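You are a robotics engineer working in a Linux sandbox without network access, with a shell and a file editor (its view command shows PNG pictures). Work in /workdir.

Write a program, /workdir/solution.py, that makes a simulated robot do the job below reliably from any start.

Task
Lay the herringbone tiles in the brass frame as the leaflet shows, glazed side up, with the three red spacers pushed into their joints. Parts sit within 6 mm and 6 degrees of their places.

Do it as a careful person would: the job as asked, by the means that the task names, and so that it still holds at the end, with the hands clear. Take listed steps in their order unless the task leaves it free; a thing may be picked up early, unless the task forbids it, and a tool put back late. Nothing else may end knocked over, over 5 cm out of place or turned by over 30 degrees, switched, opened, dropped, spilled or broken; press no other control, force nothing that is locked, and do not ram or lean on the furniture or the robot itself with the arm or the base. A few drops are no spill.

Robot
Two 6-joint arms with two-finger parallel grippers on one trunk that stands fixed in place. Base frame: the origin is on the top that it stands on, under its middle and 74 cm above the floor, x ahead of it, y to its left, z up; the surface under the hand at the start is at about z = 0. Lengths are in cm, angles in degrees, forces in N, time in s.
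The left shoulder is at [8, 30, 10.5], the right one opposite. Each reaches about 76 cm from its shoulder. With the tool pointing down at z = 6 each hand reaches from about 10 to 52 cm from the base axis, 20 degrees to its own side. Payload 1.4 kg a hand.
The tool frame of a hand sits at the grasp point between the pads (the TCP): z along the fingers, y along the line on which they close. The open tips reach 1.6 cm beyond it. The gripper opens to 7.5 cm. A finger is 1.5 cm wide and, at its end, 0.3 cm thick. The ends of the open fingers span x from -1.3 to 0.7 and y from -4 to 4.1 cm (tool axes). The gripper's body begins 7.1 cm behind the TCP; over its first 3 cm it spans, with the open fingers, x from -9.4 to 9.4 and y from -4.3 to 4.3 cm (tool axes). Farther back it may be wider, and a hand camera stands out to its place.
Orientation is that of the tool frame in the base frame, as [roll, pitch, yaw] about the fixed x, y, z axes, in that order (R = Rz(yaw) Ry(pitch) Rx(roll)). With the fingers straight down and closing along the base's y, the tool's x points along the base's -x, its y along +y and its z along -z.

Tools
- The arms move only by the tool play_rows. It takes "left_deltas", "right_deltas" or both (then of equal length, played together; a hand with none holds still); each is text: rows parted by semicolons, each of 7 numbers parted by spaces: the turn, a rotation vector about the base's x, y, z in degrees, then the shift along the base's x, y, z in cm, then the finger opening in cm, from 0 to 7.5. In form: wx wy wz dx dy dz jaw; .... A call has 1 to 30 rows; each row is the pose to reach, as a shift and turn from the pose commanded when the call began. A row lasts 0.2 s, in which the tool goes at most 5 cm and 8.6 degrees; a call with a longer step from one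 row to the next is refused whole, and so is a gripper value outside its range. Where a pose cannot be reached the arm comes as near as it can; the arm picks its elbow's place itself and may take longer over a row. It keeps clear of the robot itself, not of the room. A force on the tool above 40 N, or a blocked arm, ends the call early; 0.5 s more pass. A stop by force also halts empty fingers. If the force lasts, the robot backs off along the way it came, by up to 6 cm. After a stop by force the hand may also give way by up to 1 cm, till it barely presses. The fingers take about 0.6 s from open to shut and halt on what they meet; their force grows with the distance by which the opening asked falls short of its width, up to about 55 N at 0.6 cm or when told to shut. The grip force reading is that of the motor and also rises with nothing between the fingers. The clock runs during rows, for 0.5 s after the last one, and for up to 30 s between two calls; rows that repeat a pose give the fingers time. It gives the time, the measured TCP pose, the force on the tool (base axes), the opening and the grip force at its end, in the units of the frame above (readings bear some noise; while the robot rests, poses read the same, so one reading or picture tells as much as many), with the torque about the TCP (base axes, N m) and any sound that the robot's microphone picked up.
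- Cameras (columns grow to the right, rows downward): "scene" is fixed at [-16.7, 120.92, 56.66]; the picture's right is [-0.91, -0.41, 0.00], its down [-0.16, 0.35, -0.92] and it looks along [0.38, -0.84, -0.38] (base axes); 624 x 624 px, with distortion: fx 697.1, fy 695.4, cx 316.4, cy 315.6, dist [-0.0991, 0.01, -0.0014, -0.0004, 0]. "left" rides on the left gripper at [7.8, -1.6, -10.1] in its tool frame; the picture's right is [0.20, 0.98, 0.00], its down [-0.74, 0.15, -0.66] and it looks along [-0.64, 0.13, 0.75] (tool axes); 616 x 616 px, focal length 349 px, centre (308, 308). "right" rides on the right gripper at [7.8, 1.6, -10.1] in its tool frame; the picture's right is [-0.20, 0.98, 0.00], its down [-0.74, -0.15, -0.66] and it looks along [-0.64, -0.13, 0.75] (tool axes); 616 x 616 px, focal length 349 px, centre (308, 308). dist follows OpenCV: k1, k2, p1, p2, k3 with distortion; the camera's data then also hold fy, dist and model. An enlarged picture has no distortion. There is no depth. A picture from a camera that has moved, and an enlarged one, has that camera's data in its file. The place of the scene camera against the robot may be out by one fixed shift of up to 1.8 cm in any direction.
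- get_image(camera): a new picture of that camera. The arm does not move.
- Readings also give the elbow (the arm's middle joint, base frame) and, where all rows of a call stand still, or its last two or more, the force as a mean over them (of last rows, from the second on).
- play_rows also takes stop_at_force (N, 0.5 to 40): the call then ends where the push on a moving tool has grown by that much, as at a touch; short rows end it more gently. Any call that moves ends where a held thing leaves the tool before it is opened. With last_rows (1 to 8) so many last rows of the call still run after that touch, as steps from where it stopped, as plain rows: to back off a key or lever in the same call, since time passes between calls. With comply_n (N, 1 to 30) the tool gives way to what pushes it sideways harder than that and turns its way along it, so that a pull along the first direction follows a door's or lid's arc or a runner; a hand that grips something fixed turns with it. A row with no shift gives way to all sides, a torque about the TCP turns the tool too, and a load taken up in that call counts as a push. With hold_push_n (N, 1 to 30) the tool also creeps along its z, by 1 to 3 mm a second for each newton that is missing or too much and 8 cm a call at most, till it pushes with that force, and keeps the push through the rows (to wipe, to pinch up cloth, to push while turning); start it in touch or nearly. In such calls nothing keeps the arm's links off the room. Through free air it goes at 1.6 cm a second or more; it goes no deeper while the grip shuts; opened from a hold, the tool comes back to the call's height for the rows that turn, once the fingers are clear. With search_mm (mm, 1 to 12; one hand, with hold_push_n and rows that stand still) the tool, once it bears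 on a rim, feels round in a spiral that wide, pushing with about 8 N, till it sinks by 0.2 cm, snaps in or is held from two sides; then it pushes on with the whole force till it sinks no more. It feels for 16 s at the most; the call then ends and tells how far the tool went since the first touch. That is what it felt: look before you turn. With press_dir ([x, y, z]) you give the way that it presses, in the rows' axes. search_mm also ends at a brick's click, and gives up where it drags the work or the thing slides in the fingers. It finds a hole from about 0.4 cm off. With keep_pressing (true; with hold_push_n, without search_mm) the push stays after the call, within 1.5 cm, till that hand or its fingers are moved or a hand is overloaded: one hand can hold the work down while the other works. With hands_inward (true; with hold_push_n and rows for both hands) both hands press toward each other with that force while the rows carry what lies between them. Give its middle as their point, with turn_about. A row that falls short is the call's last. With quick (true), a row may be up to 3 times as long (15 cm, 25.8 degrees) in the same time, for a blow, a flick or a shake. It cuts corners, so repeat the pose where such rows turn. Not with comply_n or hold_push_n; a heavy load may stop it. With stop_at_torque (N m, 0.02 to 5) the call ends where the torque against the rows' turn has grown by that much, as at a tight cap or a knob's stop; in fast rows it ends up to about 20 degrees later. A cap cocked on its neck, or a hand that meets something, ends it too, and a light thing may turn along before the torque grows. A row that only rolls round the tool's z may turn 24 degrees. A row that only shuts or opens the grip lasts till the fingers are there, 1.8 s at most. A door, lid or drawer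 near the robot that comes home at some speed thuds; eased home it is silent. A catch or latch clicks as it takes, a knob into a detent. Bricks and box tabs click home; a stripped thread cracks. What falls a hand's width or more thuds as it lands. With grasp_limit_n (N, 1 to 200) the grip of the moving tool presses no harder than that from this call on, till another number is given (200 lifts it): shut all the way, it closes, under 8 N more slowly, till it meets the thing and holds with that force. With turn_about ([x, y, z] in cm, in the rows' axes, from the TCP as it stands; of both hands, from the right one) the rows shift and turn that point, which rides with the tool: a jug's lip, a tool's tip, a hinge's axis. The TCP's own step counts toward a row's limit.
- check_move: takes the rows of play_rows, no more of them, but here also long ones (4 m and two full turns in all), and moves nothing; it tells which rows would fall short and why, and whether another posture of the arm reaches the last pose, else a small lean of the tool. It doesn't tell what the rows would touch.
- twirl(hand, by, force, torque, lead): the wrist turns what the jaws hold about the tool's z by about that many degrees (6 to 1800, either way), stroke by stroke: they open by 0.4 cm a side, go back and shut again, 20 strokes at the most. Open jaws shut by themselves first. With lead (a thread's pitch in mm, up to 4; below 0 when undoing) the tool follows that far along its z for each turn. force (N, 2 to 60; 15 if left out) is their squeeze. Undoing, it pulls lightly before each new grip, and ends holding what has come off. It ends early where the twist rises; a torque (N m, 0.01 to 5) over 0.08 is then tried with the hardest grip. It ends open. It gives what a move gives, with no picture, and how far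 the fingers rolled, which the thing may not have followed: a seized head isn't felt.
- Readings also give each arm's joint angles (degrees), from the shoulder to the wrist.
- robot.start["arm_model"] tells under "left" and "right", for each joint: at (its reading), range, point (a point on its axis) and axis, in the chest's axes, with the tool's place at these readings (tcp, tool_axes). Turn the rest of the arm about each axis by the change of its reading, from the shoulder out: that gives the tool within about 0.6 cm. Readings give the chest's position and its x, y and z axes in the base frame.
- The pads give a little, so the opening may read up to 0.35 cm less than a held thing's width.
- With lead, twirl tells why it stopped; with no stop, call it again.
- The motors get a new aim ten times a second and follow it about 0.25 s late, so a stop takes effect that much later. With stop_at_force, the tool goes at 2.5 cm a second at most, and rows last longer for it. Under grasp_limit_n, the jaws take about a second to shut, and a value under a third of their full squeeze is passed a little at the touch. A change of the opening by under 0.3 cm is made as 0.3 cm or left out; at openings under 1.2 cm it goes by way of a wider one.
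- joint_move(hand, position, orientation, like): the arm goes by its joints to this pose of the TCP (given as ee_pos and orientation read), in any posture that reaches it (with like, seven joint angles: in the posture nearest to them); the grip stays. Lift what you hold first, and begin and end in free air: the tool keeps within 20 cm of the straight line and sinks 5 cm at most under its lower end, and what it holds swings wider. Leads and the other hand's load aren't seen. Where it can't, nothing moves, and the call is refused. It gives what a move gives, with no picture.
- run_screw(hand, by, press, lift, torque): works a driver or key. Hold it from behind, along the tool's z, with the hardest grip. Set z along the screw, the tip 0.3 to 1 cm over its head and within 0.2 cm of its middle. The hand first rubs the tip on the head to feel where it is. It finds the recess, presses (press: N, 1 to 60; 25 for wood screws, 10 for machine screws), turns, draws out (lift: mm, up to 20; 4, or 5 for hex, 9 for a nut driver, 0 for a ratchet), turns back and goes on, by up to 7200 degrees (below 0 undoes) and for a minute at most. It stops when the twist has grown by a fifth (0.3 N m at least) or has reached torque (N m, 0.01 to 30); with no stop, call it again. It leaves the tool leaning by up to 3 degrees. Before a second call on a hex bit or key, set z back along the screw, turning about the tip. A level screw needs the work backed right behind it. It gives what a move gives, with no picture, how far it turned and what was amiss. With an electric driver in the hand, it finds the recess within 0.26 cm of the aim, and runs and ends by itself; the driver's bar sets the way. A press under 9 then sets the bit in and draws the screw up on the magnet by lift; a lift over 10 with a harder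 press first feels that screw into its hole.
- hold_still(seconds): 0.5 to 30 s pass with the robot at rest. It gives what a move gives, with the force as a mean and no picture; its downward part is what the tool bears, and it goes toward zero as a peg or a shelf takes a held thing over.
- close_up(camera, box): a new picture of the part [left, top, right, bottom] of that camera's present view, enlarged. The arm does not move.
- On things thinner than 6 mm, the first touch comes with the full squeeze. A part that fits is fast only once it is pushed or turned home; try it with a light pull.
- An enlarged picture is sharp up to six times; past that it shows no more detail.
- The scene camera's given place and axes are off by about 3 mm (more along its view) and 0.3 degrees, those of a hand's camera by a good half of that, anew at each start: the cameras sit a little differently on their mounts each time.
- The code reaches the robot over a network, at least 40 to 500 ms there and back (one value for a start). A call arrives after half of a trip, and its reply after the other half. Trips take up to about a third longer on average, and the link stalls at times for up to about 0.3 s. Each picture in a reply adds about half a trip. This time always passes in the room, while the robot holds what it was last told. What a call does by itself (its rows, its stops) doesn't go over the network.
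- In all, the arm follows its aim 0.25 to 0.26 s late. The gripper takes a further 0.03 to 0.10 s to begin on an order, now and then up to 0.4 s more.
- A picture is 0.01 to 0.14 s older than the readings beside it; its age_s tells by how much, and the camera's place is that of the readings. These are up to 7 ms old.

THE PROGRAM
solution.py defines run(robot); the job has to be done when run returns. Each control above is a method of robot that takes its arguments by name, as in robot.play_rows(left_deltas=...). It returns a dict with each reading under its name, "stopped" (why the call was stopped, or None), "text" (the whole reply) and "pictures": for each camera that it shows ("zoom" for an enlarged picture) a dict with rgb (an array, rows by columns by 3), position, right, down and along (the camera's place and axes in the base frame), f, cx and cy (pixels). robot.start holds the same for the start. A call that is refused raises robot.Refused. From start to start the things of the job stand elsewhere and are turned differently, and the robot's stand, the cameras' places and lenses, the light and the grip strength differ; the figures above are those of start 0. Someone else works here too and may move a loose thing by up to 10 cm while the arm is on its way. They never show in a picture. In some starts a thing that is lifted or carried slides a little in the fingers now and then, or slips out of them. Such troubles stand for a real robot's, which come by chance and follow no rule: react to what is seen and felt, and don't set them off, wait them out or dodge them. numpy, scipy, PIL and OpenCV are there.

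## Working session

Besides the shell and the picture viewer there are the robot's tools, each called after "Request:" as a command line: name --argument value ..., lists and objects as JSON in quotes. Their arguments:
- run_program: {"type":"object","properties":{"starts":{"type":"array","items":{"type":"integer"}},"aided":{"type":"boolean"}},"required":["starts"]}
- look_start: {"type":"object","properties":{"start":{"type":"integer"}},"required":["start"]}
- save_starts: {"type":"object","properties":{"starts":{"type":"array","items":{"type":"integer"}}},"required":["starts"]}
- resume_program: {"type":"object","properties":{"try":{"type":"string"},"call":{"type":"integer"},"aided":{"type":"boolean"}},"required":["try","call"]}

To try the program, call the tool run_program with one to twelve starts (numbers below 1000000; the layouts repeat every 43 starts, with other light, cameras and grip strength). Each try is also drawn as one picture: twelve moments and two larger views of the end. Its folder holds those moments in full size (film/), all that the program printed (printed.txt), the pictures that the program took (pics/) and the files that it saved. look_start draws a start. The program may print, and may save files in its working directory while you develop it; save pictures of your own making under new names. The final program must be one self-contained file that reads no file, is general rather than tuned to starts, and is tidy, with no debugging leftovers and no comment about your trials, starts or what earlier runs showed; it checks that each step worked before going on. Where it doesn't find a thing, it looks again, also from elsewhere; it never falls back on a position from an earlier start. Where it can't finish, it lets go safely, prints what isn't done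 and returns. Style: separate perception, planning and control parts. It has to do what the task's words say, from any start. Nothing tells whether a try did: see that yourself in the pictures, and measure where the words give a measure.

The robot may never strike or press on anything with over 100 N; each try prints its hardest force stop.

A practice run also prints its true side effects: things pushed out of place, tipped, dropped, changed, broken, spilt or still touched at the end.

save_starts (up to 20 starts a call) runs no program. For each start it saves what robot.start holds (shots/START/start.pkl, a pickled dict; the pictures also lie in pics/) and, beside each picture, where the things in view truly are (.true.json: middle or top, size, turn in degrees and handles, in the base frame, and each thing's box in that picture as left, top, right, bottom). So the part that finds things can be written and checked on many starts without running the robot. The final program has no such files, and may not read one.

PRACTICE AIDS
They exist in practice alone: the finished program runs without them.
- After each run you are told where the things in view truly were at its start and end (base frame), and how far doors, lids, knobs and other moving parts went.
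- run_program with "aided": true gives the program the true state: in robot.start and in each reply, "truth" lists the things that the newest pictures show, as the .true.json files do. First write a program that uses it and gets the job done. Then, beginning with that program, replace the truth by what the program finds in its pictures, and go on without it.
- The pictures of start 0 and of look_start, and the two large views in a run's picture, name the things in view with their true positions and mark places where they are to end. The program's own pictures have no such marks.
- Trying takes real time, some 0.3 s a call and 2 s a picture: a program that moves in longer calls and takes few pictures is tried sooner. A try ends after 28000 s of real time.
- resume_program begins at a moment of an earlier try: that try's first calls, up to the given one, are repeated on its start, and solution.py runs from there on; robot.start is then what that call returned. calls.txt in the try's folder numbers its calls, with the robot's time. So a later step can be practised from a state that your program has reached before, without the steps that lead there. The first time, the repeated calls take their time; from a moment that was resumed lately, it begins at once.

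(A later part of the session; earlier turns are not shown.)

```bash
cd /workdir; cat src/p2_pictures.py
```

```text
# ======================================================================================
# Perception: pictures and colours
# ======================================================================================

WOOD_CAST = np.array([0.115, 0.0, -0.22])
TIP_MARKS = np.array([[0.6, -3.89, 1.4], [0.6, 3.89, 1.4]])


class Camera:
    """A pinhole camera; the columns of its rotation are the picture's right, down and along."""

    def __init__(self, pose, f, centre):
        self.pose, self.f, self.centre = pose, f, np.array(centre, float)

    def at(self, pose):
        return Camera(pose, self.f, self.centre)

    def project(self, points):
        local = self.pose.local(points)
        depth = np.maximum(local[..., 2:], 0.05)
        return self.centre + self.f * local[..., :2] / depth, local[..., 2]

    def rays(self, pixels):
        flat = (np.asarray(pixels, float) - self.centre) / self.f
        return unit(np.concatenate([flat, np.ones_like(flat[..., :1])], -1) @ self.pose.R.T)

    def on_level(self, pixels, z):
        """Where the pixels' rays meet a level plane; far away if they don't."""
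        rays = self.rays(pixels)
        return self.pose.p + rays * (self.pose.p[2] - z) / np.maximum(-rays[..., 2:], 1e-3)

    def elevation(self, points):
        return 90 - angle_between(self.pose.p - points, UP)


def sample(image, pixels, order=1):
    """The image's values at pixel positions; zero outside it."""
    where = [pixels[..., 1] - 0.5, pixels[..., 0] - 0.5]
    if image.ndim == 2:
        return map_coordinates(image, where, order=order, output=np.float32, cval=0.0)
    return np.stack([sample(image[..., k], pixels, order) for k in range(image.shape[2])], -1)


def fill_hull(mask, camera, points, value=1):
    pixels, depth = camera.project(points)
    if (depth > 0.5).sum() >= 3:
        corners = np.clip(pixels[depth > 0.5] - 0.5, -5000, 5000).round().astype(np.int32)
        cv2.fillConvexPoly(mask, cv2.convexHull(corners), value)


def grow(mask, pixels):
    shape = cv2.getStructuringElement(cv2.MORPH_ELLIPSE, (2 * pixels + 1, 2 * pixels + 1))
    return cv2.dilate(mask.astype(np.uint8), shape).astype(bool)


def blobs(mask, least_area):
    """The pixel positions of each connected part of a mask."""
    count, labels, stats, _ = cv2.connectedComponentsWithStats(mask.astype(np.uint8))
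    for k in range(1, count):
        x, y, w, h, area = stats[k]
        if area >= least_area:
            yield np.argwhere(labels[y:y + h, x:x + w] == k)[:, ::-1] + [x + 0.5, y + 0.5]


class Optics:
    """What is learnt about one hand's camera: its colour cast and how it sits on the gripper."""

    def __init__(self, side):
        self.side, self.gains, self.mount = side, np.ones(3, np.float32), nominal_mount(side)

    def calibrate(self, pictures):
        self.balance_on_wood(pictures)
        self.aim_at_fingertips([p for p in pictures if p.gap > WIDE_OPEN - 0.05])

    def balance_on_wood(self, pictures):
        logs = np.log(np.vstack([cv2.blur(p.raw[:260], (5, 5))[::4, ::4].reshape(-1, 3) for p in pictures]) + 3.0)
        logs = logs[(logs[:, 1] > np.log(80)) & (logs.max(1) < np.log(250))]
        casts, cast = logs - logs[:, 1:2], WOOD_CAST
        for reach in (0.16, 0.1, 0.06, 0.04):
            near = norm(casts - cast) < reach
            cast = np.median(casts[near], axis=0) if near.sum() > 100 else cast
        self.gains = np.exp(WOOD_CAST - cast).astype(np.float32)

    def aim_at_fingertips(self, pictures):
        """Moves the mount so that the open fingers' tips fall where the pictures show them."""
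        nominal = pictures[0].lens.at(nominal_mount(self.side))
        expected = nominal.project(TIP_MARKS)[0]
        found = [[tip for p in pictures if (tip := find_fingertip(p.raw, at)) is not None] for at in expected]
        seen = np.array([np.median(tips, axis=0) if tips else at for tips, at in zip(found, expected)])
        weight = np.array([[2.0 if tips else 0.2] for tips in found])

        def misfit(step):
            pixels = nominal.at(nominal.pose.nudged(step)).project(TIP_MARKS)[0]
            return np.r_[((pixels - seen) * weight).ravel(), step / np.repeat([0.12, 0.3], 3)]

        self.mount = nominal.pose.nudged(least_squares(misfit, np.zeros(6)).x)


def find_fingertip(rgb, expected):
    """The middle of the last bit of a dark finger, if it stands out from what is behind it."""
    u, v = expected.astype(int)
    grey = cv2.resize(rgb[v - 16:v + 22, u - 20:u + 20].mean(2).astype(np.float32), None, fx=4, fy=4,
                      interpolation=cv2.INTER_CUBIC)
    dark, light = np.percentile(grey[-40:], 12), np.median(grey[:80])
    if light < 1.5 * dark or np.percentile(grey[:24], 5) < (dark + light) / 2:
        return None
    parts = [b for b in blobs(grey < (dark + light) / 2, 1200) if b[:, 1].max() > len(grey) - 2]
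    if len(parts) != 1 or not 12 < np.ptp(parts[0][:640, 1]) < 56:
        return None
    return parts[0][:640].mean(0) / 4 + [u - 20, v - 16]


class Picture:
    """A hand camera's picture with the state of the robot at that moment."""

    def __init__(self, data, optics, angles, gap):
        self.raw, self.optics, self.side = np.asarray(data["rgb"]), optics, optics.side
        self.lens = Camera(Pose(), data["f"], (data["cx"], data["cy"]))
        self.angles, self.q, self.gap = angles, angles[optics.side], gap

    def camera(self, tool):
        return self.lens.at(tool @ self.optics.mount)

    @cached_property
    def rgb(self):
        return cv2.GaussianBlur(self.raw.astype(np.float32), (0, 0), 0.6) * self.optics.gains

    @cached_property
    def tones(self):
        """Red and blue against green, and brightness, as logarithms; blown-out pixels are white."""
        logs = np.log(cv2.GaussianBlur(self.rgb, (0, 0), 0.7) + 3)
        keep = np.clip((252.0 - self.raw.min(2)) / 12, 0, 1).astype(np.float32)
        return (logs[..., 0] - logs[..., 1]) * keep, (logs[..., 2] - logs[..., 1]) * keep, logs[..., 1]

    @cached_property
    def redness(self):
        return self.rgb @ np.array([1, -2, 1], np.float32)

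    @cached_property
    def level(self):
        """The brightness of the table, or of the picture where little of the table shows."""
        red, blue, bright = self.tones
        wood = (np.hypot(red - WOOD_CAST[0], blue - WOOD_CAST[2]) < 0.07) & self.clear
        return np.median(bright[wood if wood.sum() > 3000 else self.clear])

    @cached_property
    def colours(self):
        red, blue, bright = self.tones
        lit = bright > self.level - 0.55
        grey = (red - blue < 0.2) & (red - blue > -0.2) & (np.abs(red) < 0.11)
        return {"teal": (red < -0.16) & (blue > -0.2) & (blue < 0.25) & (bright > np.log(18)),
                "white": grey & lit,
                "bright": grey & (bright > self.level + 0.2),
                "grey": grey,
                "green": red < -0.16,
                "wood": (np.abs(red - WOOD_CAST[0]) < 0.1) & (np.abs(blue - WOOD_CAST[2]) < 0.11),
                "red": (self.redness > 0.3 * self.rgb[..., 1] + 4) & (red > 0.25),
                "brass": (blue < -0.36) & (red < 0.25) & (red > 0.0) & (bright > self.level - 0.9)}

    @cached_property
    def fingers(self):
        mask = np.zeros(self.raw.shape[:2], np.uint8)
        for hull in gripper_hulls(self.gap):
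            fill_hull(mask, self.camera(Pose()), hull)
        return grow(mask, int(3 * self.lens.f / 350))

    @cached_property
    def clear(self):
        """Where no part of the robot is in the way."""
        camera = self.camera(tool_pose(self.side, self.q))
        mask = self.fingers.astype(np.uint8)
        ball = unit(grid([-1, 0, 1], [-1, 0, 1], [-1, 0, 1]))
        for side, q in self.angles.items():
            centres, radii = arm_balls(side, q)
            parts = slice(0, 8 if side == self.side else None)
            for centre, radius in zip(centres[parts], radii[parts]):
                fill_hull(mask, camera, centre + ball * (radius + (0.6 if side != self.side else 1.5)))
            for hull in gripper_hulls(WIDE_OPEN) * (side != self.side):
                fill_hull(mask, camera, tool_pose(side, q).apply(hull))
        return mask == 0


# ======================================================================================
# Perception: things with straight edges
# ======================================================================================

# Samples along an edge, in a body's axes. Slack tells how far, in cm, the picture may show it
# off its place; it shows as the first change of colour that is this share of the strongest.
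Edge = namedtuple("Edge", "side points along outward slack share")


def straight_edge(side, across, level, half_length, count, outward=1, slack=0.0, share=1.0):
    """An edge along one of a body's four sides."""
    turn = about_z(90.0 * side)
    points = grid([across], np.linspace(-half_length, half_length, count), [level]) @ turn.T
    return Edge(np.full(count, side), points, np.tile(turn[:, 1], (count, 1)), np.tile(outward * turn[:, 0], (count, 1)),
                np.full(count, slack), np.full(count, share))


def joined(edges):
    return Edge(*map(np.concatenate, zip(*edges)))


def refine_peak(values, index):
    rows = np.arange(len(values))
    before, at, after = (values[rows, np.clip(index + k, 0, values.shape[1] - 1)] for k in (-1, 0, 1))
    return index + np.clip(0.5 * (before - after) / np.minimum(before - 2 * at + after, -1e-9), -0.5, 0.5)


def steepest_near(slopes, index):
    near = np.abs(np.arange(slopes.shape[1]) - index[:, None]) <= 1
    return refine_peak(slopes, np.where(near, slopes, -np.inf).argmax(1))


class Tile:
    """A tile; its pose is that of the middle of its glazed face, x along its length."""
    ROUNDING = 0.13
    NOISE = 0.8

    def __init__(self, colour, long, pose):
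        self.colour, self.long, self.pose = colour, long, pose
        self.half = np.array([TILE_LENGTH if long else TILE_WIDTH, TILE_WIDTH, TILE_THICK]) / 2
        self.period = 180 if long else 90
        self.sightings, self.flat, self.slot = 0, True, None
        self.failed_grasps, self.nudges = [], 0

    def __str__(self):
        return f"{'long' if self.long else 'square'} {self.colour} tile"

    @property
    def middle(self):
        return self.pose.p

    @property
    def hull(self):
        """Points all round the tile, in its own axes."""
        rim = self.edges().points * [1, 1, 0]
        return np.vstack([rim[::2], self.face(0) - UP * TILE_THICK, grid([-1, 1], [-1, 1], [0]) * self.half])

    def like(self, other):
        return (self.colour, self.long) == (other.colour, other.long)

    def aligned(self, other):
        """The tile's pose, turned by its symmetry to come nearest to another pose."""
        yaw = (other.inverse @ self.pose).yaw
        return self.pose @ Pose(R=about_z(wrap(yaw, self.period) - yaw))

    def boxes(self, pose=None, margin=0.0):
        return [Box((pose or self.pose) @ Pose([0, 0, -self.half[2]]), self.half + margin)]

    def face(self, inset=0.5):
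        """Points all over the glazed face, in the tile's axes."""
        x, y = self.half[:2] - inset
        return grid(np.linspace(-x, x, 9 if self.long else 5), np.linspace(-y, y, 5), [0])

    def edges(self, eye=UP, fine=False):
        """The borders of the face or, for a fine fit, the tile's outline as seen from the eye."""
        edges, radius = [], self.ROUNDING
        for side in range(4):
            across, along = self.half[side % 2] - radius, self.half[1 - side % 2] - 0.35
            count, out = 20 if along > 3 else 12, eye @ about_z(90.0 * side)[:, 0] - across
            if not fine or out > 0:
                edges.append(straight_edge(side, across + 0.7 * radius, -0.3 * radius, along, count, 1, 0.06, 0.25))
            if fine and not 0 < out < 0.28 * eye[2]:
                level = radius - TILE_THICK if out > 0 else -radius
                x, z = radius * unit(np.array([eye[2] - level, -out]))
                edges.append(straight_edge(side, across + x, level + z, along, count, 1, 0.0, 0.55))
        return joined(edges)

    def borne_out(self, support, picture, camera, pose, blockers):
        """Whether a picture shows enough of the tile; a new one must not be part of a larger shape."""
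        edges = support.sides >= 4
        shown, share = colour_share(picture, camera, self, pose, blockers)
        if self.sightings:
            complete = edges[::2].any() and edges[1::2].any()
        else:
            complete = edges.all() or (self.long and edges.sum() == 3 and shown > 0.7)
        return complete and support.share > 0.6 and share > 0.7

    @staticmethod
    def locate_edge(picture, pixels, share):
        """The first clear change of colour on the way outwards."""
        profile = sample(picture.rgb, pixels).mean(1)
        change = norm(np.gradient(np.log(profile + 12) @ [[2.5, 0, 0], [-2.5, -1.5, 1], [0, 1.5, 0]], axis=1))
        inner = change[:, 1:-1]
        least = np.maximum(0.017, share * inner.max(1))[:, None]
        peak = (inner >= np.maximum(change[:, :-2], change[:, 2:])) & (inner >= least)
        return steepest_near(norm(np.gradient(profile, axis=1)), peak.argmax(1) + 1), peak.any(1)


class Frame:
    """The board with its brass rim; its pose lies on the table under the middle."""
    NOISE = 1.1

    def __init__(self, pose):
        self.pose, self.sightings = pose, 0

    def boxes(self, pose=None, margin=0.0):
        pose = pose or self.pose
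        middle, height = (RIM_INNER + RIM_OUTER) / 2, (RIM_TOP - BOARD_TOP) / 2
        bars = [Box(pose @ Pose(R=about_z(90.0 * k)) @ Pose([middle, 0, RIM_TOP - height]),
                    np.array([RIM_OUTER - middle, RIM_OUTER, height]) + margin) for k in range(4)]
        return bars + [Box(pose.raised(BOARD_TOP / 2), np.array([BOARD_HALF, BOARD_HALF, BOARD_TOP / 2]) + margin)]

    def edges(self, eye=UP, fine=False):
        """The outline of each brass bar as seen from the eye."""
        edges = []
        for side in range(4):
            out = eye @ about_z(90.0 * side)[:, 0]
            edges += [straight_edge(side, RIM_INNER, BOARD_TOP if out < RIM_INNER else RIM_TOP, 9.6, 32, -1),
                      straight_edge(side, RIM_OUTER, RIM_TOP if out < RIM_OUTER else BOARD_TOP, 10.0, 32)]
        return joined(edges)

    @staticmethod
    def borne_out(support, *_):
        return support.share > 0.5 and support.visible > 24

    @staticmethod
    def locate_edge(picture, pixels, _):
        """The steepest fall of yellow tone."""
        profile = sample(picture.rgb, pixels).mean(1)
        fall = -np.gradient(np.log(profile + 8) @ [0.5, 0.5, -1], axis=1)
        index = fall[:, 1:-1].argmax(1) + 1
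        return steepest_near(-np.gradient(profile @ [0.5, 0.5, -1], axis=1), index), fall.max(1) > 0.025


Match = namedtuple("Match", "points pixels normals side slack found", defaults=[None] * 3)


def match_edges(picture, camera, body, pose, reach, blockers, usable):
    """Pairs the visible samples of a body's edges with edges of the picture within reach (cm)."""
    edge = body.edges(pose.local(camera.pose.p), reach < 0.2)
    pixels, depth = camera.project(pose.apply(edge.points))
    tangent = unit(camera.project(pose.apply(edge.points + 0.01 * edge.along))[0] - pixels)
    normals = tangent[:, ::-1] * [1, -1]
    scale = ((camera.project(pose.apply(edge.points + 0.01 * edge.outward))[0] - pixels) * normals).sum(1) / 0.01
    normals *= np.sign(scale)[:, None]
    span = np.clip(np.abs(scale) * reach, 0, 40) + 2.0
    visible = (depth > 2) & (np.abs(scale) > 1.5)
    for offset in (-1.0, 0.0, 1.0):
        visible &= sample(usable, pixels + offset * normals * np.minimum(span, 3.5)[:, None], 0) > 0
    for box in blockers:
        visible &= ~box.hides(camera.pose.p, pose.apply(edge.points + 0.06 * UP))
    edge = Edge(*(values[visible] for values in edge))
    pixels, normals, tangent, span = (values[visible] for values in (pixels, normals, tangent, span))
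    if not visible.any():
        return Match(edge.points, pixels, normals, edge.side, edge.slack, np.zeros(0, bool))
    limit = np.ceil(span.max())
    offsets = np.clip(np.arange(-limit, limit + 0.1, 0.5), -span[:, None], span[:, None])
    probes = (pixels[:, None, None] + offsets[:, None, :, None] * normals[:, None, None]
              + np.array([-1.5, 0, 1.5])[:, None, None] * tangent[:, None, None])
    probes = np.clip(probes, 0.6, np.array(picture.raw.shape[1::-1]) - 0.6)
    index, found = body.locate_edge(picture, probes, edge.share)
    offset = 0.5 * index - limit
    pixels = pixels + offset[:, None] * normals
    found &= (np.abs(offset) < span - 0.4) & (sample(usable, pixels, 0) > 0)
    return Match(edge.points, pixels, normals, edge.side, edge.slack, found)


def edge_errors(camera, pose, match):
    """The samples' distances from their edges in pixels, and how they change as the points move."""
    points = pose.apply(match.points)
    local = camera.pose.local(points)
    flat = local[:, :2] / local[:, 2:]
    errors = ((camera.centre + camera.f * flat - match.pixels) * match.normals).sum(1)
    slope = np.column_stack([match.normals, -(flat * match.normals).sum(1)]) * camera.f / local[:, 2:]
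    return errors, points, slope @ camera.pose.R.T


def motion_slopes(points, slopes, pivot):
    return np.hstack([slopes, np.radians(np.cross(points - pivot, slopes))])


Support = namedtuple("Support", "visible share sides")
Fit = namedtuple("Fit", "step covariance support")


def fit_edges(picture, tool, bodies, covariance, start, reaches, usable, blockers=()):
    """Fits the tool's pose and the bodies' poses to the picture's edges.

    The result is a step of six values for the tool and for each body, weighed against the
    covariance of their present poses, and tells how well each body's edges were found.
    """
    prior = np.linalg.inv(covariance)
    step = np.array(start, float)
    usable = (usable & ~grow(picture.colours["red"], 3)).astype(np.uint8)

    def placed():
        steps = step.reshape(-1, 6)
        return tool.nudged(steps[0]), [body.pose.nudged(s) for body, s in zip(bodies, steps[1:])]

    for reach in reaches:
        hand, poses = placed()
        boxes = [body.boxes(pose, 0.04) for body, pose in zip(bodies, poses)]
        matches = [match_edges(picture, picture.camera(hand), body, pose, reach,
                               [*blockers, *itertools.chain(*boxes[:k], *boxes[k + 1:])], usable)
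                   for k, (body, pose) in enumerate(zip(bodies, poses))]
        for softness in (1.0, 0.5, 0.25, 0.12):
            hand, poses = placed()
            information, pull, support = prior.copy(), -prior @ step, []
            for k, (body, pose, match) in enumerate(zip(bodies, poses, matches)):
                errors, points, slopes = edge_errors(picture.camera(hand), pose, match)
                rows = np.zeros((len(errors), len(step)))
                rows[:, :6] = -motion_slopes(points, slopes, hand.p)
                rows[:, 6 * k + 6:6 * k + 12] = motion_slopes(points, slopes, pose.p)
                slack = match.slack * norm(slopes)
                tolerance = 0.6 + slack + softness * reach * norm(slopes)
                weights = match.found / (1 + (errors / tolerance) ** 2) ** 2 / (body.NOISE ** 2 + 4 * slack ** 2)
                information += rows.T @ (rows * weights[:, None])
                pull -= rows.T @ (weights * errors)
                good = match.found & (np.abs(errors) < 1.2 + slack)
                support.append(Support(len(good), good.sum() / max(len(good), 1),
                                       np.bincount(match.side[good], minlength=4)))
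            step += np.linalg.solve(information, pull)
    return Fit(step, np.linalg.inv(information), support)


def colour_share(picture, camera, tile, pose, blockers=()):
    """How much of a tile's face is in view, and how much of that has the tile's colour."""
    points = pose.apply(tile.face())
    pixels, depth = camera.project(points)
    seen = (depth > 2) & (sample((picture.clear & ~picture.colours["red"]).astype(np.uint8), pixels, 0) > 0)
    for box in blockers:
        seen &= ~box.hides(camera.pose.p, points)
    if not seen.any():
        return 0.0, 0.0
    return seen.mean(), sample(picture.colours[tile.colour].astype(np.uint8), pixels[seen], 0).mean()


def find_tiles(camera, colour, mask, unknown, face_level):
    """Rough poses of flat tiles that explain a colour mask; face_level gives their height by pixel."""
    scale, found = 5.0, []
    evidence = np.where(unknown, 0, np.where(mask, 1.0, -1.0)).astype(np.float32)
    for blob in blobs(mask & ~unknown, 120):
        top = face_level(np.median(blob, axis=0))
        places = camera.on_level(blob[::max(1, len(blob) // 400)], top)
        low, high = places.min(0), places.max(0)
        middle = np.median(places, axis=0)
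        if (high - low).max() > 34 or camera.elevation(middle) < 17 or norm(high - low) < 3.5:
            continue
        shape = ((high - low)[:2] * scale + 16 * scale).astype(int)
        origin = low - [8, 8, 0]
        cells = origin + grid(np.arange(shape[0]), np.arange(shape[1]), [0]) / scale
        pixels, depth = camera.project(cells)
        patch = (sample(evidence, pixels) * (depth > 1)).reshape(shape).astype(np.float32)
        reach = (np.abs(cells - (low + high) / 2) < (high - low) / 2 + 0.5).all(1).reshape(shape)
        sweep = (camera.pose.p - middle)[:2] * TILE_THICK / (camera.pose.p[2] - top + TILE_THICK)
        for _ in range(4):
            best = best_tile_shape(patch, reach, sweep, scale)
            if best is None:
                break
            long, yaw, cell = best
            found.append(Tile(colour, long, flat_pose(*(origin[:2] + cell / scale), top, yaw)))
    return found


def tile_outline(long, yaw, sweep, scale, margin):
    """A tile's face and the sides that show, as seen in the plane of the face."""
    half = np.array([TILE_LENGTH if long else TILE_WIDTH, TILE_WIDTH]) / 2 + margin
    corners = grid([-1, 1], [-1, 1]) * half @ about_z(yaw)[:2, :2].T
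    corners = (np.vstack([corners, corners + sweep]) * scale + 45)[:, ::-1]
    image = np.zeros((91, 91), np.uint8)
    cv2.fillConvexPoly(image, cv2.convexHull((corners * 16).astype(np.int32)), 255, cv2.LINE_AA, 4)
    return image.astype(np.float32) / 255


def best_tile_shape(patch, reach, sweep, scale):
    """The tile that best covers the patch's evidence; it is struck from the patch."""
    if (patch[reach] > 0).sum() < 11 * scale ** 2:
        return None

    def rate(long, yaw):
        inside = tile_outline(long, yaw, sweep, scale, -0.1)
        kernel = 1.4 * inside - 0.4 * tile_outline(long, yaw, sweep, scale, 0.6)
        score = np.where(reach, cv2.filter2D(patch, -1, kernel, borderType=cv2.BORDER_CONSTANT), -1e9)
        return score.max(), long, yaw, np.array(np.unravel_index(score.argmax(), score.shape))

    best = max((rate(long, yaw) for long in (True, False) for yaw in np.arange(0.0, 180 if long else 90, 15)),
               key=lambda rated: rated[0])
    for turn in (6, 3):
        best = max([best, rate(best[1], best[2] - turn), rate(best[1], best[2] + turn)], key=lambda rated: rated[0])
    _, long, yaw, (i, j) = best
    cover = np.zeros(np.array(patch.shape) + 90, np.float32)
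    cover[i:i + 91, j:j + 91] = tile_outline(long, yaw, sweep, scale, -0.1)
    cover = cover[45:-45, 45:-45] > 0.5
    hits, misses = (patch[cover] > 0.3).mean(), (patch[cover] < -0.3).mean()
    patch[grow(cover, 1)] = -0.2
    return (long, yaw, np.array([i, j])) if hits > 0.45 and misses < 0.3 * hits else None
```

```bash
cd /workdir; cat src/p3_shapes.py
```

```text
# ======================================================================================
# Perception: the spacers
# ======================================================================================

def ring(radius, z):
    return about_z(np.arange(0.0, 360, 15)) @ [radius * 1.004, 0, z]


class Spacer:
    """A spacer; its pose lies under the middle of the flange, z up the knob, x along the T's stem."""
    KNOB, HEIGHT, FLANGE, BLADE = 0.8, 2.0, 1.4, 0.8
    GOOD_FIT, FAIR_FIT = 0.045, 0.1
    MIDDLE = np.array([0.0, 0.0, 0.7])
    BODY = [np.vstack([ring(FLANGE, 0), ring(FLANGE, 0.2), ring(KNOB, 0.4)]),
            np.vstack([ring(KNOB, 0), ring(KNOB, HEIGHT - 0.1), ring(KNOB - 0.1, HEIGHT)]),
            np.vstack([grid([-0.12, 0.12], [-0.9, 0.9], [0, -0.45]), grid([-0.05, 0.05], [-0.8, 0.8], [-BLADE])]),
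            np.vstack([grid([0, 0.9], [-0.12, 0.12], [0, -0.45]), grid([0, 0.8], [-0.05, 0.05], [-BLADE])])]
    MARK = [grid([-0.125, 0.125], [-0.55, 0.55], [HEIGHT]), grid([0, 0.58], [-0.125, 0.125], [HEIGHT])]

    def __init__(self, pose):
        self.pose = pose
        self.measured, self.turn_known = False, False
        self.sightings, self.weight, self.junction = 0, 0.0, None
        self.failed_grasps, self.nudges = [], 0

    def __str__(self):
        return "spacer"

    @property
    def middle(self):
        return self.pose.apply(self.MIDDLE)

    @property
    def hull(self):
        return np.vstack(self.BODY)

    def sighted(self, middle, weight):
        """Takes a rough sighting into the mean of such, unless the pose has been measured."""
        self.sightings += 1
        if not self.measured:
            self.weight = 0.7 * self.weight + weight
            self.pose = self.pose.shifted((middle - self.middle) * weight / self.weight)

    def boxes(self, pose=None, margin=0.0):
        pose = pose or self.pose
        if not self.measured:
            return [Box(pose.raised(self.MIDDLE[2]), np.full(3, 1.6 + margin))]
        return [Box(pose @ Pose([0, 0, z]), np.array(half) + margin) for z, half in
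                ((0.12, (1.3, 1.3, 0.15)), (1.0, (0.75, 0.75, 1.0)), (-0.4, (0.8, 0.8, 0.4)))]


def outline(mask, strength, unknown, count):
    """Points on a mask's border, set on the steepest fall of strength, away from unknown pixels."""
    contours = cv2.findContours(mask.astype(np.uint8), cv2.RETR_EXTERNAL, cv2.CHAIN_APPROX_NONE)[0]
    points = np.vstack([contour[:, 0] for contour in contours]) + 0.5
    inside = (points > 3).all(1) & (points < np.array(mask.shape[::-1]) - 3).all(1)
    points = points[inside & (sample(grow(unknown, 3).astype(np.uint8), points, 0) == 0)]
    points = points[::max(1, len(points) // count)]
    if not len(points):
        return points
    soft = cv2.GaussianBlur(mask.astype(np.float32), (0, 0), 2.5)
    normals = -unit(np.stack([sample(slope, points) for slope in np.gradient(soft)[::-1]], 1))
    fall = -np.gradient(sample(strength, points[:, None] + np.arange(-3, 3.1, 0.5)[:, None] * normals[:, None]), axis=1)
    return points + (0.5 * refine_peak(fall, fall[:, 1:-1].argmax(1) + 1) - 3)[:, None] * normals


def match_outline(camera, pose, parts, pixels):
    """Pairs outline pixels with the nearest sides of some convex parts' joint silhouette."""
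    options = []
    for part in parts:
        corners = camera.project(pose.apply(part))[0]
        hull = cv2.convexHull(corners.astype(np.float32), returnPoints=False)[:, 0]
        starts, ends = hull, np.roll(hull, -1)
        sides = corners[ends] - corners[starts]
        normals = unit(sides)[:, ::-1] * [1, -1]
        distances = pixels @ normals.T - (corners[starts] * normals).sum(1)
        k = distances.argmax(1)
        along = ((pixels - corners[starts[k]]) * sides[k]).sum(1) / np.maximum(norm(sides[k]) ** 2, 1e-9)
        points = part[starts[k]] + np.clip(along, 0, 1)[:, None] * (part[ends[k]] - part[starts[k]])
        options.append(np.column_stack([distances.max(1), points, normals[k]]))
    options = np.array(options)
    best = options[options[:, :, 0].argmin(0), np.arange(len(pixels))]
    return Match(best[:, 1:4], pixels, best[:, 4:])


class SpacerSight:
    """The red outline and the white T of a spacer in an enlarged picture."""

    def __init__(self, picture, camera, middle, unknown):
        self.camera, self.unknown = camera, unknown
        centre, depth = camera.project(middle)
        self.scale = camera.f / depth
        parts = [(norm(blob - centre).min(), blob) for blob in
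                 blobs(picture.colours["red"] & ~unknown, 0.5 * self.scale ** 2)]
        nearest = min((distance for distance, _ in parts), default=np.inf)
        self.shown = nearest < 2.0 * self.scale
        if not self.shown:
            return
        pixels = np.vstack([blob for distance, blob in parts if distance < nearest + 0.7 * self.scale])
        self.centre = pixels.mean(0)
        self.mask = np.zeros(unknown.shape, bool)
        self.mask[tuple(pixels.astype(int).T[::-1])] = True
        mark = self.find_mark(picture)
        self.mask |= grow(mark, 3)
        self.rim = outline(self.mask, picture.redness, unknown, 160)
        self.mark = outline(mark, picture.rgb[..., 1], unknown, 50) if mark.any() else np.zeros((0, 2))
        self.shown = len(self.rim) > 30

    def find_mark(self, picture):
        """The pale patch that has red nearly all round it."""
        closed = ~grow(~grow(self.mask, int(0.2 * self.scale)), int(0.2 * self.scale))
        pale = closed & ~self.mask & ~self.unknown & (picture.rgb[..., 1] > 1.5 * np.median(picture.rgb[self.mask, 1]))
        mark = np.zeros(pale.shape, bool)
        for blob in sorted(blobs(pale, 0.05 * self.scale ** 2), key=len, reverse=True):
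            mark[tuple(blob.astype(int).T[::-1])] = True
            around = grow(mark, 4) & ~grow(mark, 2) & ~self.unknown
            if around.any() and self.mask[around].mean() > 0.7:
                break
            mark[:] = False
        return mark

    def refine(self, pose, rounds, use_mark=True, sure=(1.5, 60.0)):
        """Fits a pose to the sight; sure tells how far, in cm and degrees, it may be from the start."""
        start, prior = pose, np.diag(np.repeat(sure, 3) ** -2.0)
        sets = [(Spacer.BODY, self.rim)] + [(Spacer.MARK, self.mark)] * (use_mark and len(self.mark) > 0)
        for tolerance in self.scale * np.geomspace(0.3, 0.035, rounds):
            information, pull = prior.copy(), -prior @ start.step_to(pose)
            misses = []
            for parts, pixels in sets:
                errors, points, slopes = edge_errors(self.camera, pose, match_outline(self.camera, pose, parts, pixels))
                rows = motion_slopes(points, slopes, pose.p)
                weights = 1 / (1 + (errors / tolerance) ** 2) / tolerance ** 2
                information += rows.T @ (rows * weights[:, None])
                pull -= rows.T @ (weights * errors)
                misses.append(np.minimum(np.abs(errors) / self.scale, 0.2).mean())
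            pose = pose.nudged(np.linalg.solve(information, pull))
        return sum(misses) + self.contradiction(pose), pose

    def contradiction(self, pose):
        """A cost for silhouette that isn't red, and for a T that shows or not against the pose."""
        model = np.zeros(self.mask.shape, np.uint8)
        for part in Spacer.BODY:
            fill_hull(model, self.camera, pose.apply(part))
        bare = ((model > 0) & ~self.mask & ~self.unknown).sum() / max(model.sum(), 1)
        top = pose.apply(UP * Spacer.HEIGHT)
        facing = 90 - angle_between(pose.R[:, 2], self.camera.pose.p - top)
        hidden = sample((~self.unknown).astype(np.uint8), self.camera.project(top)[0][None], 0)[0] == 0
        wrong = facing < 0 if len(self.mark) else facing > 25 and not hidden
        return 0.3 * bare + 0.1 * wrong

    def search(self):
        """The best pose from starts in all attitudes."""
        middle = self.camera.pose.p + self.camera.rays(self.centre) * self.camera.f / self.scale
        turns = [about_z(way) @ about_y(tilt) for tilt, count in ((0, 1), (35, 6), (70, 8), (108, 12), (150, 4))
                 for way in np.linspace(0, 360, count, endpoint=False)]
        rough = sorted((self.refine(Pose(middle - turn @ Spacer.MIDDLE, turn), 5, use_mark=False) for turn in turns),
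                       key=lambda rated: rated[0])
        distinct = []
        for _, pose in rough:
            if len(distinct) < 3 and all(angle_between(pose.R[:, 2], other.R[:, 2]) > 15 for other in distinct):
                distinct.append(pose)
        turned = [self.refine(pose @ Pose(R=about_z(yaw)), 7) for pose in distinct for yaw in np.arange(0.0, 360, 45)]
        return self.refine(min(turned, key=lambda rated: rated[0])[1], 10)


# ======================================================================================
# Perception: large things, found in all the survey's pictures at once
# ======================================================================================

Patch = namedtuple("Patch", "feature z x y weight")
FRAME_LOOK = [Patch("brass", 2.0, (-half, half), (-half, half), weight)
              for half, weight in ((12.4, -1), (11.1, 3), (10.1, -3), (8.8, 1))]
RACK_LOOK = [Patch("light", 1.9, (-2.25, 2.25), (-7.5, 7.5), 1)] + [
    Patch("light", 1.9, (-0.8, 0.8), (y - 0.8, y + 0.8), -8.8) for y in (-5, 0, 5)]
LEAFLET_LOOK = [Patch("print", 0, (0, 2), (-24, 24), -1), Patch("print", 0, (0, 2), (-21, 21), 2),
                Patch("print", 0, (-2, 0), (-21, 21), -1), Patch("print", 9, (4.2, 6.2), (-25, 25), -1),
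                Patch("print", 9, (4.2, 6.2), (-21, 21), 2)]
CARTON_LOOK = [Patch("green", 8.1, (0, 3), (-7.6, 7.6), 1), Patch("green", 8.1, (-3, 0), (-7.6, 7.6), -1),
               Patch("grey", 1.7, (0, 2), (-10, 10), -1), Patch("grey", 1.7, (0, 2), (-7.6, 7.6), 2),
               Patch("grey", 1.7, (-2, 0), (-7.6, 7.6), -1)]
RACK_BOXES = [Box(Pose([0, 0, 0.95]), (2.3, 7.55, 0.95))]
LEAFLET_BOXES = [Box(Pose(R=about_y(30.0)) @ Pose([0.5, 0, 15.3]), (0.6, 21.3, 15.5)),
                 Box(Pose([14.0, 0, 7.0]), (5.5, 21.3, 7.0))]
CARTON_BOXES = [Box(Pose([5.5, 0, 7.0]), (5.8, 8.8, 7.2))]
CHART_CELL, CHART_X, CHART_Y = 0.3, np.arange(-4, 80, 0.3), np.arange(-84, 84, 0.3)


def feature_image(picture, feature):
    colours = picture.colours
    if feature == "light":
        light = np.clip(picture.tones[2] - picture.level, -0.7, 0.15)
        return np.where(colours["red"], -0.7, np.where(colours["wood"] | (light < -0.6), light, -0.15)) / 0.7
    if feature == "print":
        return (colours["grey"] | colours["green"] | colours["red"]) * 2.0 - 1
    return colours[feature] * 2.0 - 1


def chart(views, feature, z, known):
    """A feature as it shows on a level, averaged over the views; known boxes are left out."""
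    cells = grid(CHART_X, CHART_Y, [z])
    total, weights = np.zeros(len(cells)), np.zeros(len(cells))
    for view in views:
        picture, _, camera = view
        shown = (picture.clear & ~covered(view, known)).astype(np.uint8)
        pixels, depth = camera.project(cells)
        seen = np.flatnonzero((depth > 2) & (pixels > 0).all(1) & (pixels < len(shown)).all(1))
        weight = sample(shown, pixels[seen], 0) * (30 / norm(cells[seen] - camera.pose.p)) ** 3
        total[seen] += weight * sample(feature_image(picture, feature).astype(np.float32), pixels[seen])
        weights[seen] += weight
    return (total / (weights + 0.01)).reshape(len(CHART_X), -1).astype(np.float32)


def find_large_thing(views, look, known, near=None):
    """The pose on the table at which a look fits best, facing the robot, and how well, up to 1."""
    charts = {key: chart(views, *key, known) for key in {patch[:2] for patch in look}}
    reach = int(max(np.hypot(np.abs(patch.x).max(), np.abs(patch.y).max()) for patch in look) / CHART_CELL) + 1
    offsets = grid(*[np.arange(-reach, reach + 1) * CHART_CELL] * 2, [0])
    places = grid(CHART_X, CHART_Y, [0])
    allowed = True if near is None else norm(places - near) < 45

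    def rate(yaw):
        x, y, _ = (offsets @ about_z(yaw)).T
        score, most = 0, 0
        for key, values in charts.items():
            kernel = sum(patch.weight * np.clip(np.minimum(x - patch.x[0], patch.x[1] - x) / CHART_CELL + 0.5, 0, 1)
                         * np.clip(np.minimum(y - patch.y[0], patch.y[1] - y) / CHART_CELL + 0.5, 0, 1)
                         for patch in look if patch[:2] == key).reshape(2 * reach + 1, -1).astype(np.float32)
            score = score + cv2.filter2D(values, -1, kernel, borderType=cv2.BORDER_CONSTANT).ravel()
            most += np.abs(kernel).sum()
        score = np.where(allowed, score / most, -1)
        return score.max(), yaw, places[score.argmax()]

    best = max(map(rate, np.arange(-44.0, 45, 4)), key=lambda rated: rated[0])
    for turn in (2, 1):
        best = max([best, rate(best[1] - turn), rate(best[1] + turn)], key=lambda rated: rated[0])
    return flat_pose(*best[2], best[1]), best[0]
```

```bash
cd /workdir; grep -E "SETBACK|PLACED|staged|nudge|search|fetch|CRASH" runs/013_start4/notes.txt | cut -c1-170 | head -90
```

```text
[52 p26] SETBACK the spacer doesn't show where it was
[78 p33] PLACED square teal tile [ 0.24 -0.28 -0.12  1.18  6.39  0.51]
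[78 p33] nudge square teal tile [ 0.24 -0.28 -0.12  1.18  6.39  0.51] 0.2443836133081361
[82 p35] SETBACK the square teal tile doesn't show under the fingers
[83 p35] nudge square teal tile [-0.05 -0.27  0.04 -0.01 -0.12 -0.5 ] 0.0
[103 p43] nudge square teal tile [ 0.25 -0.25 -0.13  0.36  4.21  0.37] 0.004993171868313262
[124 p51] nudge square teal tile [ 0.15 -0.22 -0.    2.13  5.04  0.85] 0.08289891128698262
[144 p59] fetch square teal tile [37.03 27.75  2.51] [35.12 38.58  2.51] -4.136143686766596
[155 p63] SETBACK the square teal tile doesn't show where it was
[155 p63] nudge square teal tile [-0.17  0.33  0.04 -0.03 -0.12 -0.06] 0.0
[203 p78] PLACED square white tile [ 0.11 -0.05  0.04 -0.02 -0.11 -0.48]
[209 p79] SETBACK the fingers met something on their way down to the square teal tile
[254 p90] PLACED square teal tile [ 0.16 -0.32 -0.55 -4.41  4.77 -1.78]
[254 p90] nudge square teal tile [ 0.16 -0.32 -0.55 -4.41  4.77 -1.78] 0.10331377159489749
[275 p98] nudge square teal tile [ 0.23 -0.12 -0.12  0.54  8.43  0.17] 0.4666666666666667
[279 p100] SETBACK the square teal tile doesn't show under the fingers
[280 p100] nudge square teal tile [ 0.23 -0.11 -0.03 -0.07  9.6   0.04] 0.4666666666666667
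[284 p102] SETBACK the square teal tile doesn't show under the fingers
[285 p102] fetch square teal tile [37.16 12.65  2.37] [39.07  1.81  2.37] -1.5217881486881215
[289 p104] SETBACK the square teal tile doesn't show under the fingers
[290 p104] fetch square teal tile [37.16 12.65  2.37] [39.07  1.81  2.37] -1.5180616056755398
[294 p106] SETBACK the square teal tile doesn't show under the fingers
[295 p106] fetch square teal tile [37.16 12.65  2.37] [39.07  1.82  2.37] -1.5534254568537338
[299 p108] SETBACK the square teal tile doesn't show under the fingers
[300 p108] fetch square teal tile [37.17 12.65  2.37] [39.08  1.82  2.37] -1.535118629391606
[304 p110] SETBACK the square teal tile doesn't show under the fingers
[305 p110] fetch square teal tile [37.17 12.65  2.36] [39.08  1.82  2.36] -1.5632455320636174
[309 p112] SETBACK the square teal tile doesn't show under the fingers
[310 p112] fetch square teal tile [37.17 12.65  2.36] [39.08  1.82  2.36] -1.5742228296280971
[314 p114] SETBACK the square teal tile doesn't show under the fingers
[315 p114] fetch square teal tile [37.17 12.65  2.37] [39.08  1.82  2.37] -1.5645511191809391
[319 p116] SETBACK the square teal tile doesn't show under the fingers
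[320 p116] fetch square teal tile [37.17 12.65  2.37] [39.08  1.82  2.37] -1.5421441939742393
[324 p118] SETBACK the square teal tile doesn't show under the fingers
[325 p118] fetch square teal tile [37.17 12.66  2.38] [39.08  1.82  2.38] -1.5392472219888607
[329 p120] SETBACK the square teal tile doesn't show under the fingers
[330 p120] fetch square teal tile [37.16 12.66  2.38] [39.08  1.82  2.38] -1.5560231646566673
[334 p122] SETBACK the square teal tile doesn't show under the fingers
[335 p122] fetch square teal tile [37.16 12.66  2.38] [39.07  1.82  2.38] -1.5437107893798294
[339 p124] SETBACK the square teal tile doesn't show under the fingers
[340 p124] fetch square teal tile [37.16 12.66  2.38] [39.07  1.82  2.38] -1.542787097248857
[344 p126] SETBACK the square teal tile doesn't show under the fingers
[345 p126] fetch square teal tile [37.16 12.66  2.38] [39.07  1.83  2.38] -1.5476243911898828
[349 p128] SETBACK the square teal tile doesn't show under the fingers
[350 p128] fetch square teal tile [37.16 12.66  2.38] [39.07  1.83  2.38] -1.5412339459654247
[354 p130] SETBACK the square teal tile doesn't show under the fingers
[355 p130] fetch square teal tile [37.16 12.66  2.38] [39.07  1.83  2.38] -1.5479150881004995
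[359 p132] SETBACK the square teal tile doesn't show under the fingers
[360 p132] fetch square teal tile [37.16 12.66  2.38] [39.07  1.83  2.38] -1.5500626484883968
[364 p134] SETBACK the square teal tile doesn't show under the fingers
[365 p134] fetch square teal tile [37.16 12.66  2.38] [39.07  1.83  2.38] -1.5556910671258966
[369 p136] SETBACK the square teal tile doesn't show under the fingers
[370 p136] fetch square teal tile [37.16 12.66  2.38] [39.07  1.83  2.38] -1.5483694514612591
[374 p138] SETBACK the square teal tile doesn't show under the fingers
[375 p138] fetch square teal tile [37.16 12.66  2.38] [39.07  1.83  2.38] -1.545727608221458
[379 p140] SETBACK the square teal tile doesn't show under the fingers
[380 p140] fetch square teal tile [37.16 12.66  2.38] [39.07  1.83  2.38] -1.549007621935257
[384 p142] SETBACK the square teal tile doesn't show under the fingers
[385 p142] fetch square teal tile [37.16 12.66  2.38] [39.07  1.83  2.38] -1.5419499437424156
[389 p144] SETBACK the square teal tile doesn't show under the fingers
[390 p144] fetch square teal tile [37.16 12.66  2.38] [39.07  1.83  2.38] -1.5552212397283613
[399 p148] SETBACK the square teal tile doesn't show where it was
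[401 p149] search [36. 12.  1.] left 468
[403 p150] search [38.75 23.    1.  ] left 456
[405 p151] search [29.  5.  1.] left 443
[407 p152] search [46.  8.  1.] left 433
[409 p153] search [25.5 16.5  1. ] left 427
[411 p154] search [40.  1.  1.] left 424
[413 p155] search [26.33 29.33  1.  ] left 413
[413 p155] search [54. 12.  1.] None 408
[413 p155] search [54. 24.  1.] None 405
[415 p156] search [15.3 28.8  1. ] left 391
[415 p156] search [54.  0.  1.] None 388
[417 p157] search [49.5 37.5  1. ] left 377
[420 p158] search [56. -7.  1.] right 371
[423 p159] search [54. 30.  1.] left 369
[425 p160] search [23.62 41.25  1.  ] left 360
[427 p161] search [12. 21.  1.] left 358
[429 p162] search [37. 43.  1.] left 351
[432 p163] search [ 62.62 -14.62   1.  ] right 340
[435 p164] search [-2.14 20.79  1.  ] left 326
[437 p165] search [12.75 36.    1.  ] left 322
[439 p166] search [60.  40.5  1. ] left 309
[441 p167] search [28.8 49.2  1. ] left 304
[443 p168] search [-4.31 33.75  1.  ] left 286
[445 p169] search [ 6.86 45.    1.  ] left 269
[448 p170] search [ 15.  -26.7   1. ] right 259
[452 p171] search [-6.75  8.25  1.  ] left 248
[456 p172] search [  3. -18.   1.] right 242
[459 p173] search [49.88 62.62  1.  ] left 231
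```

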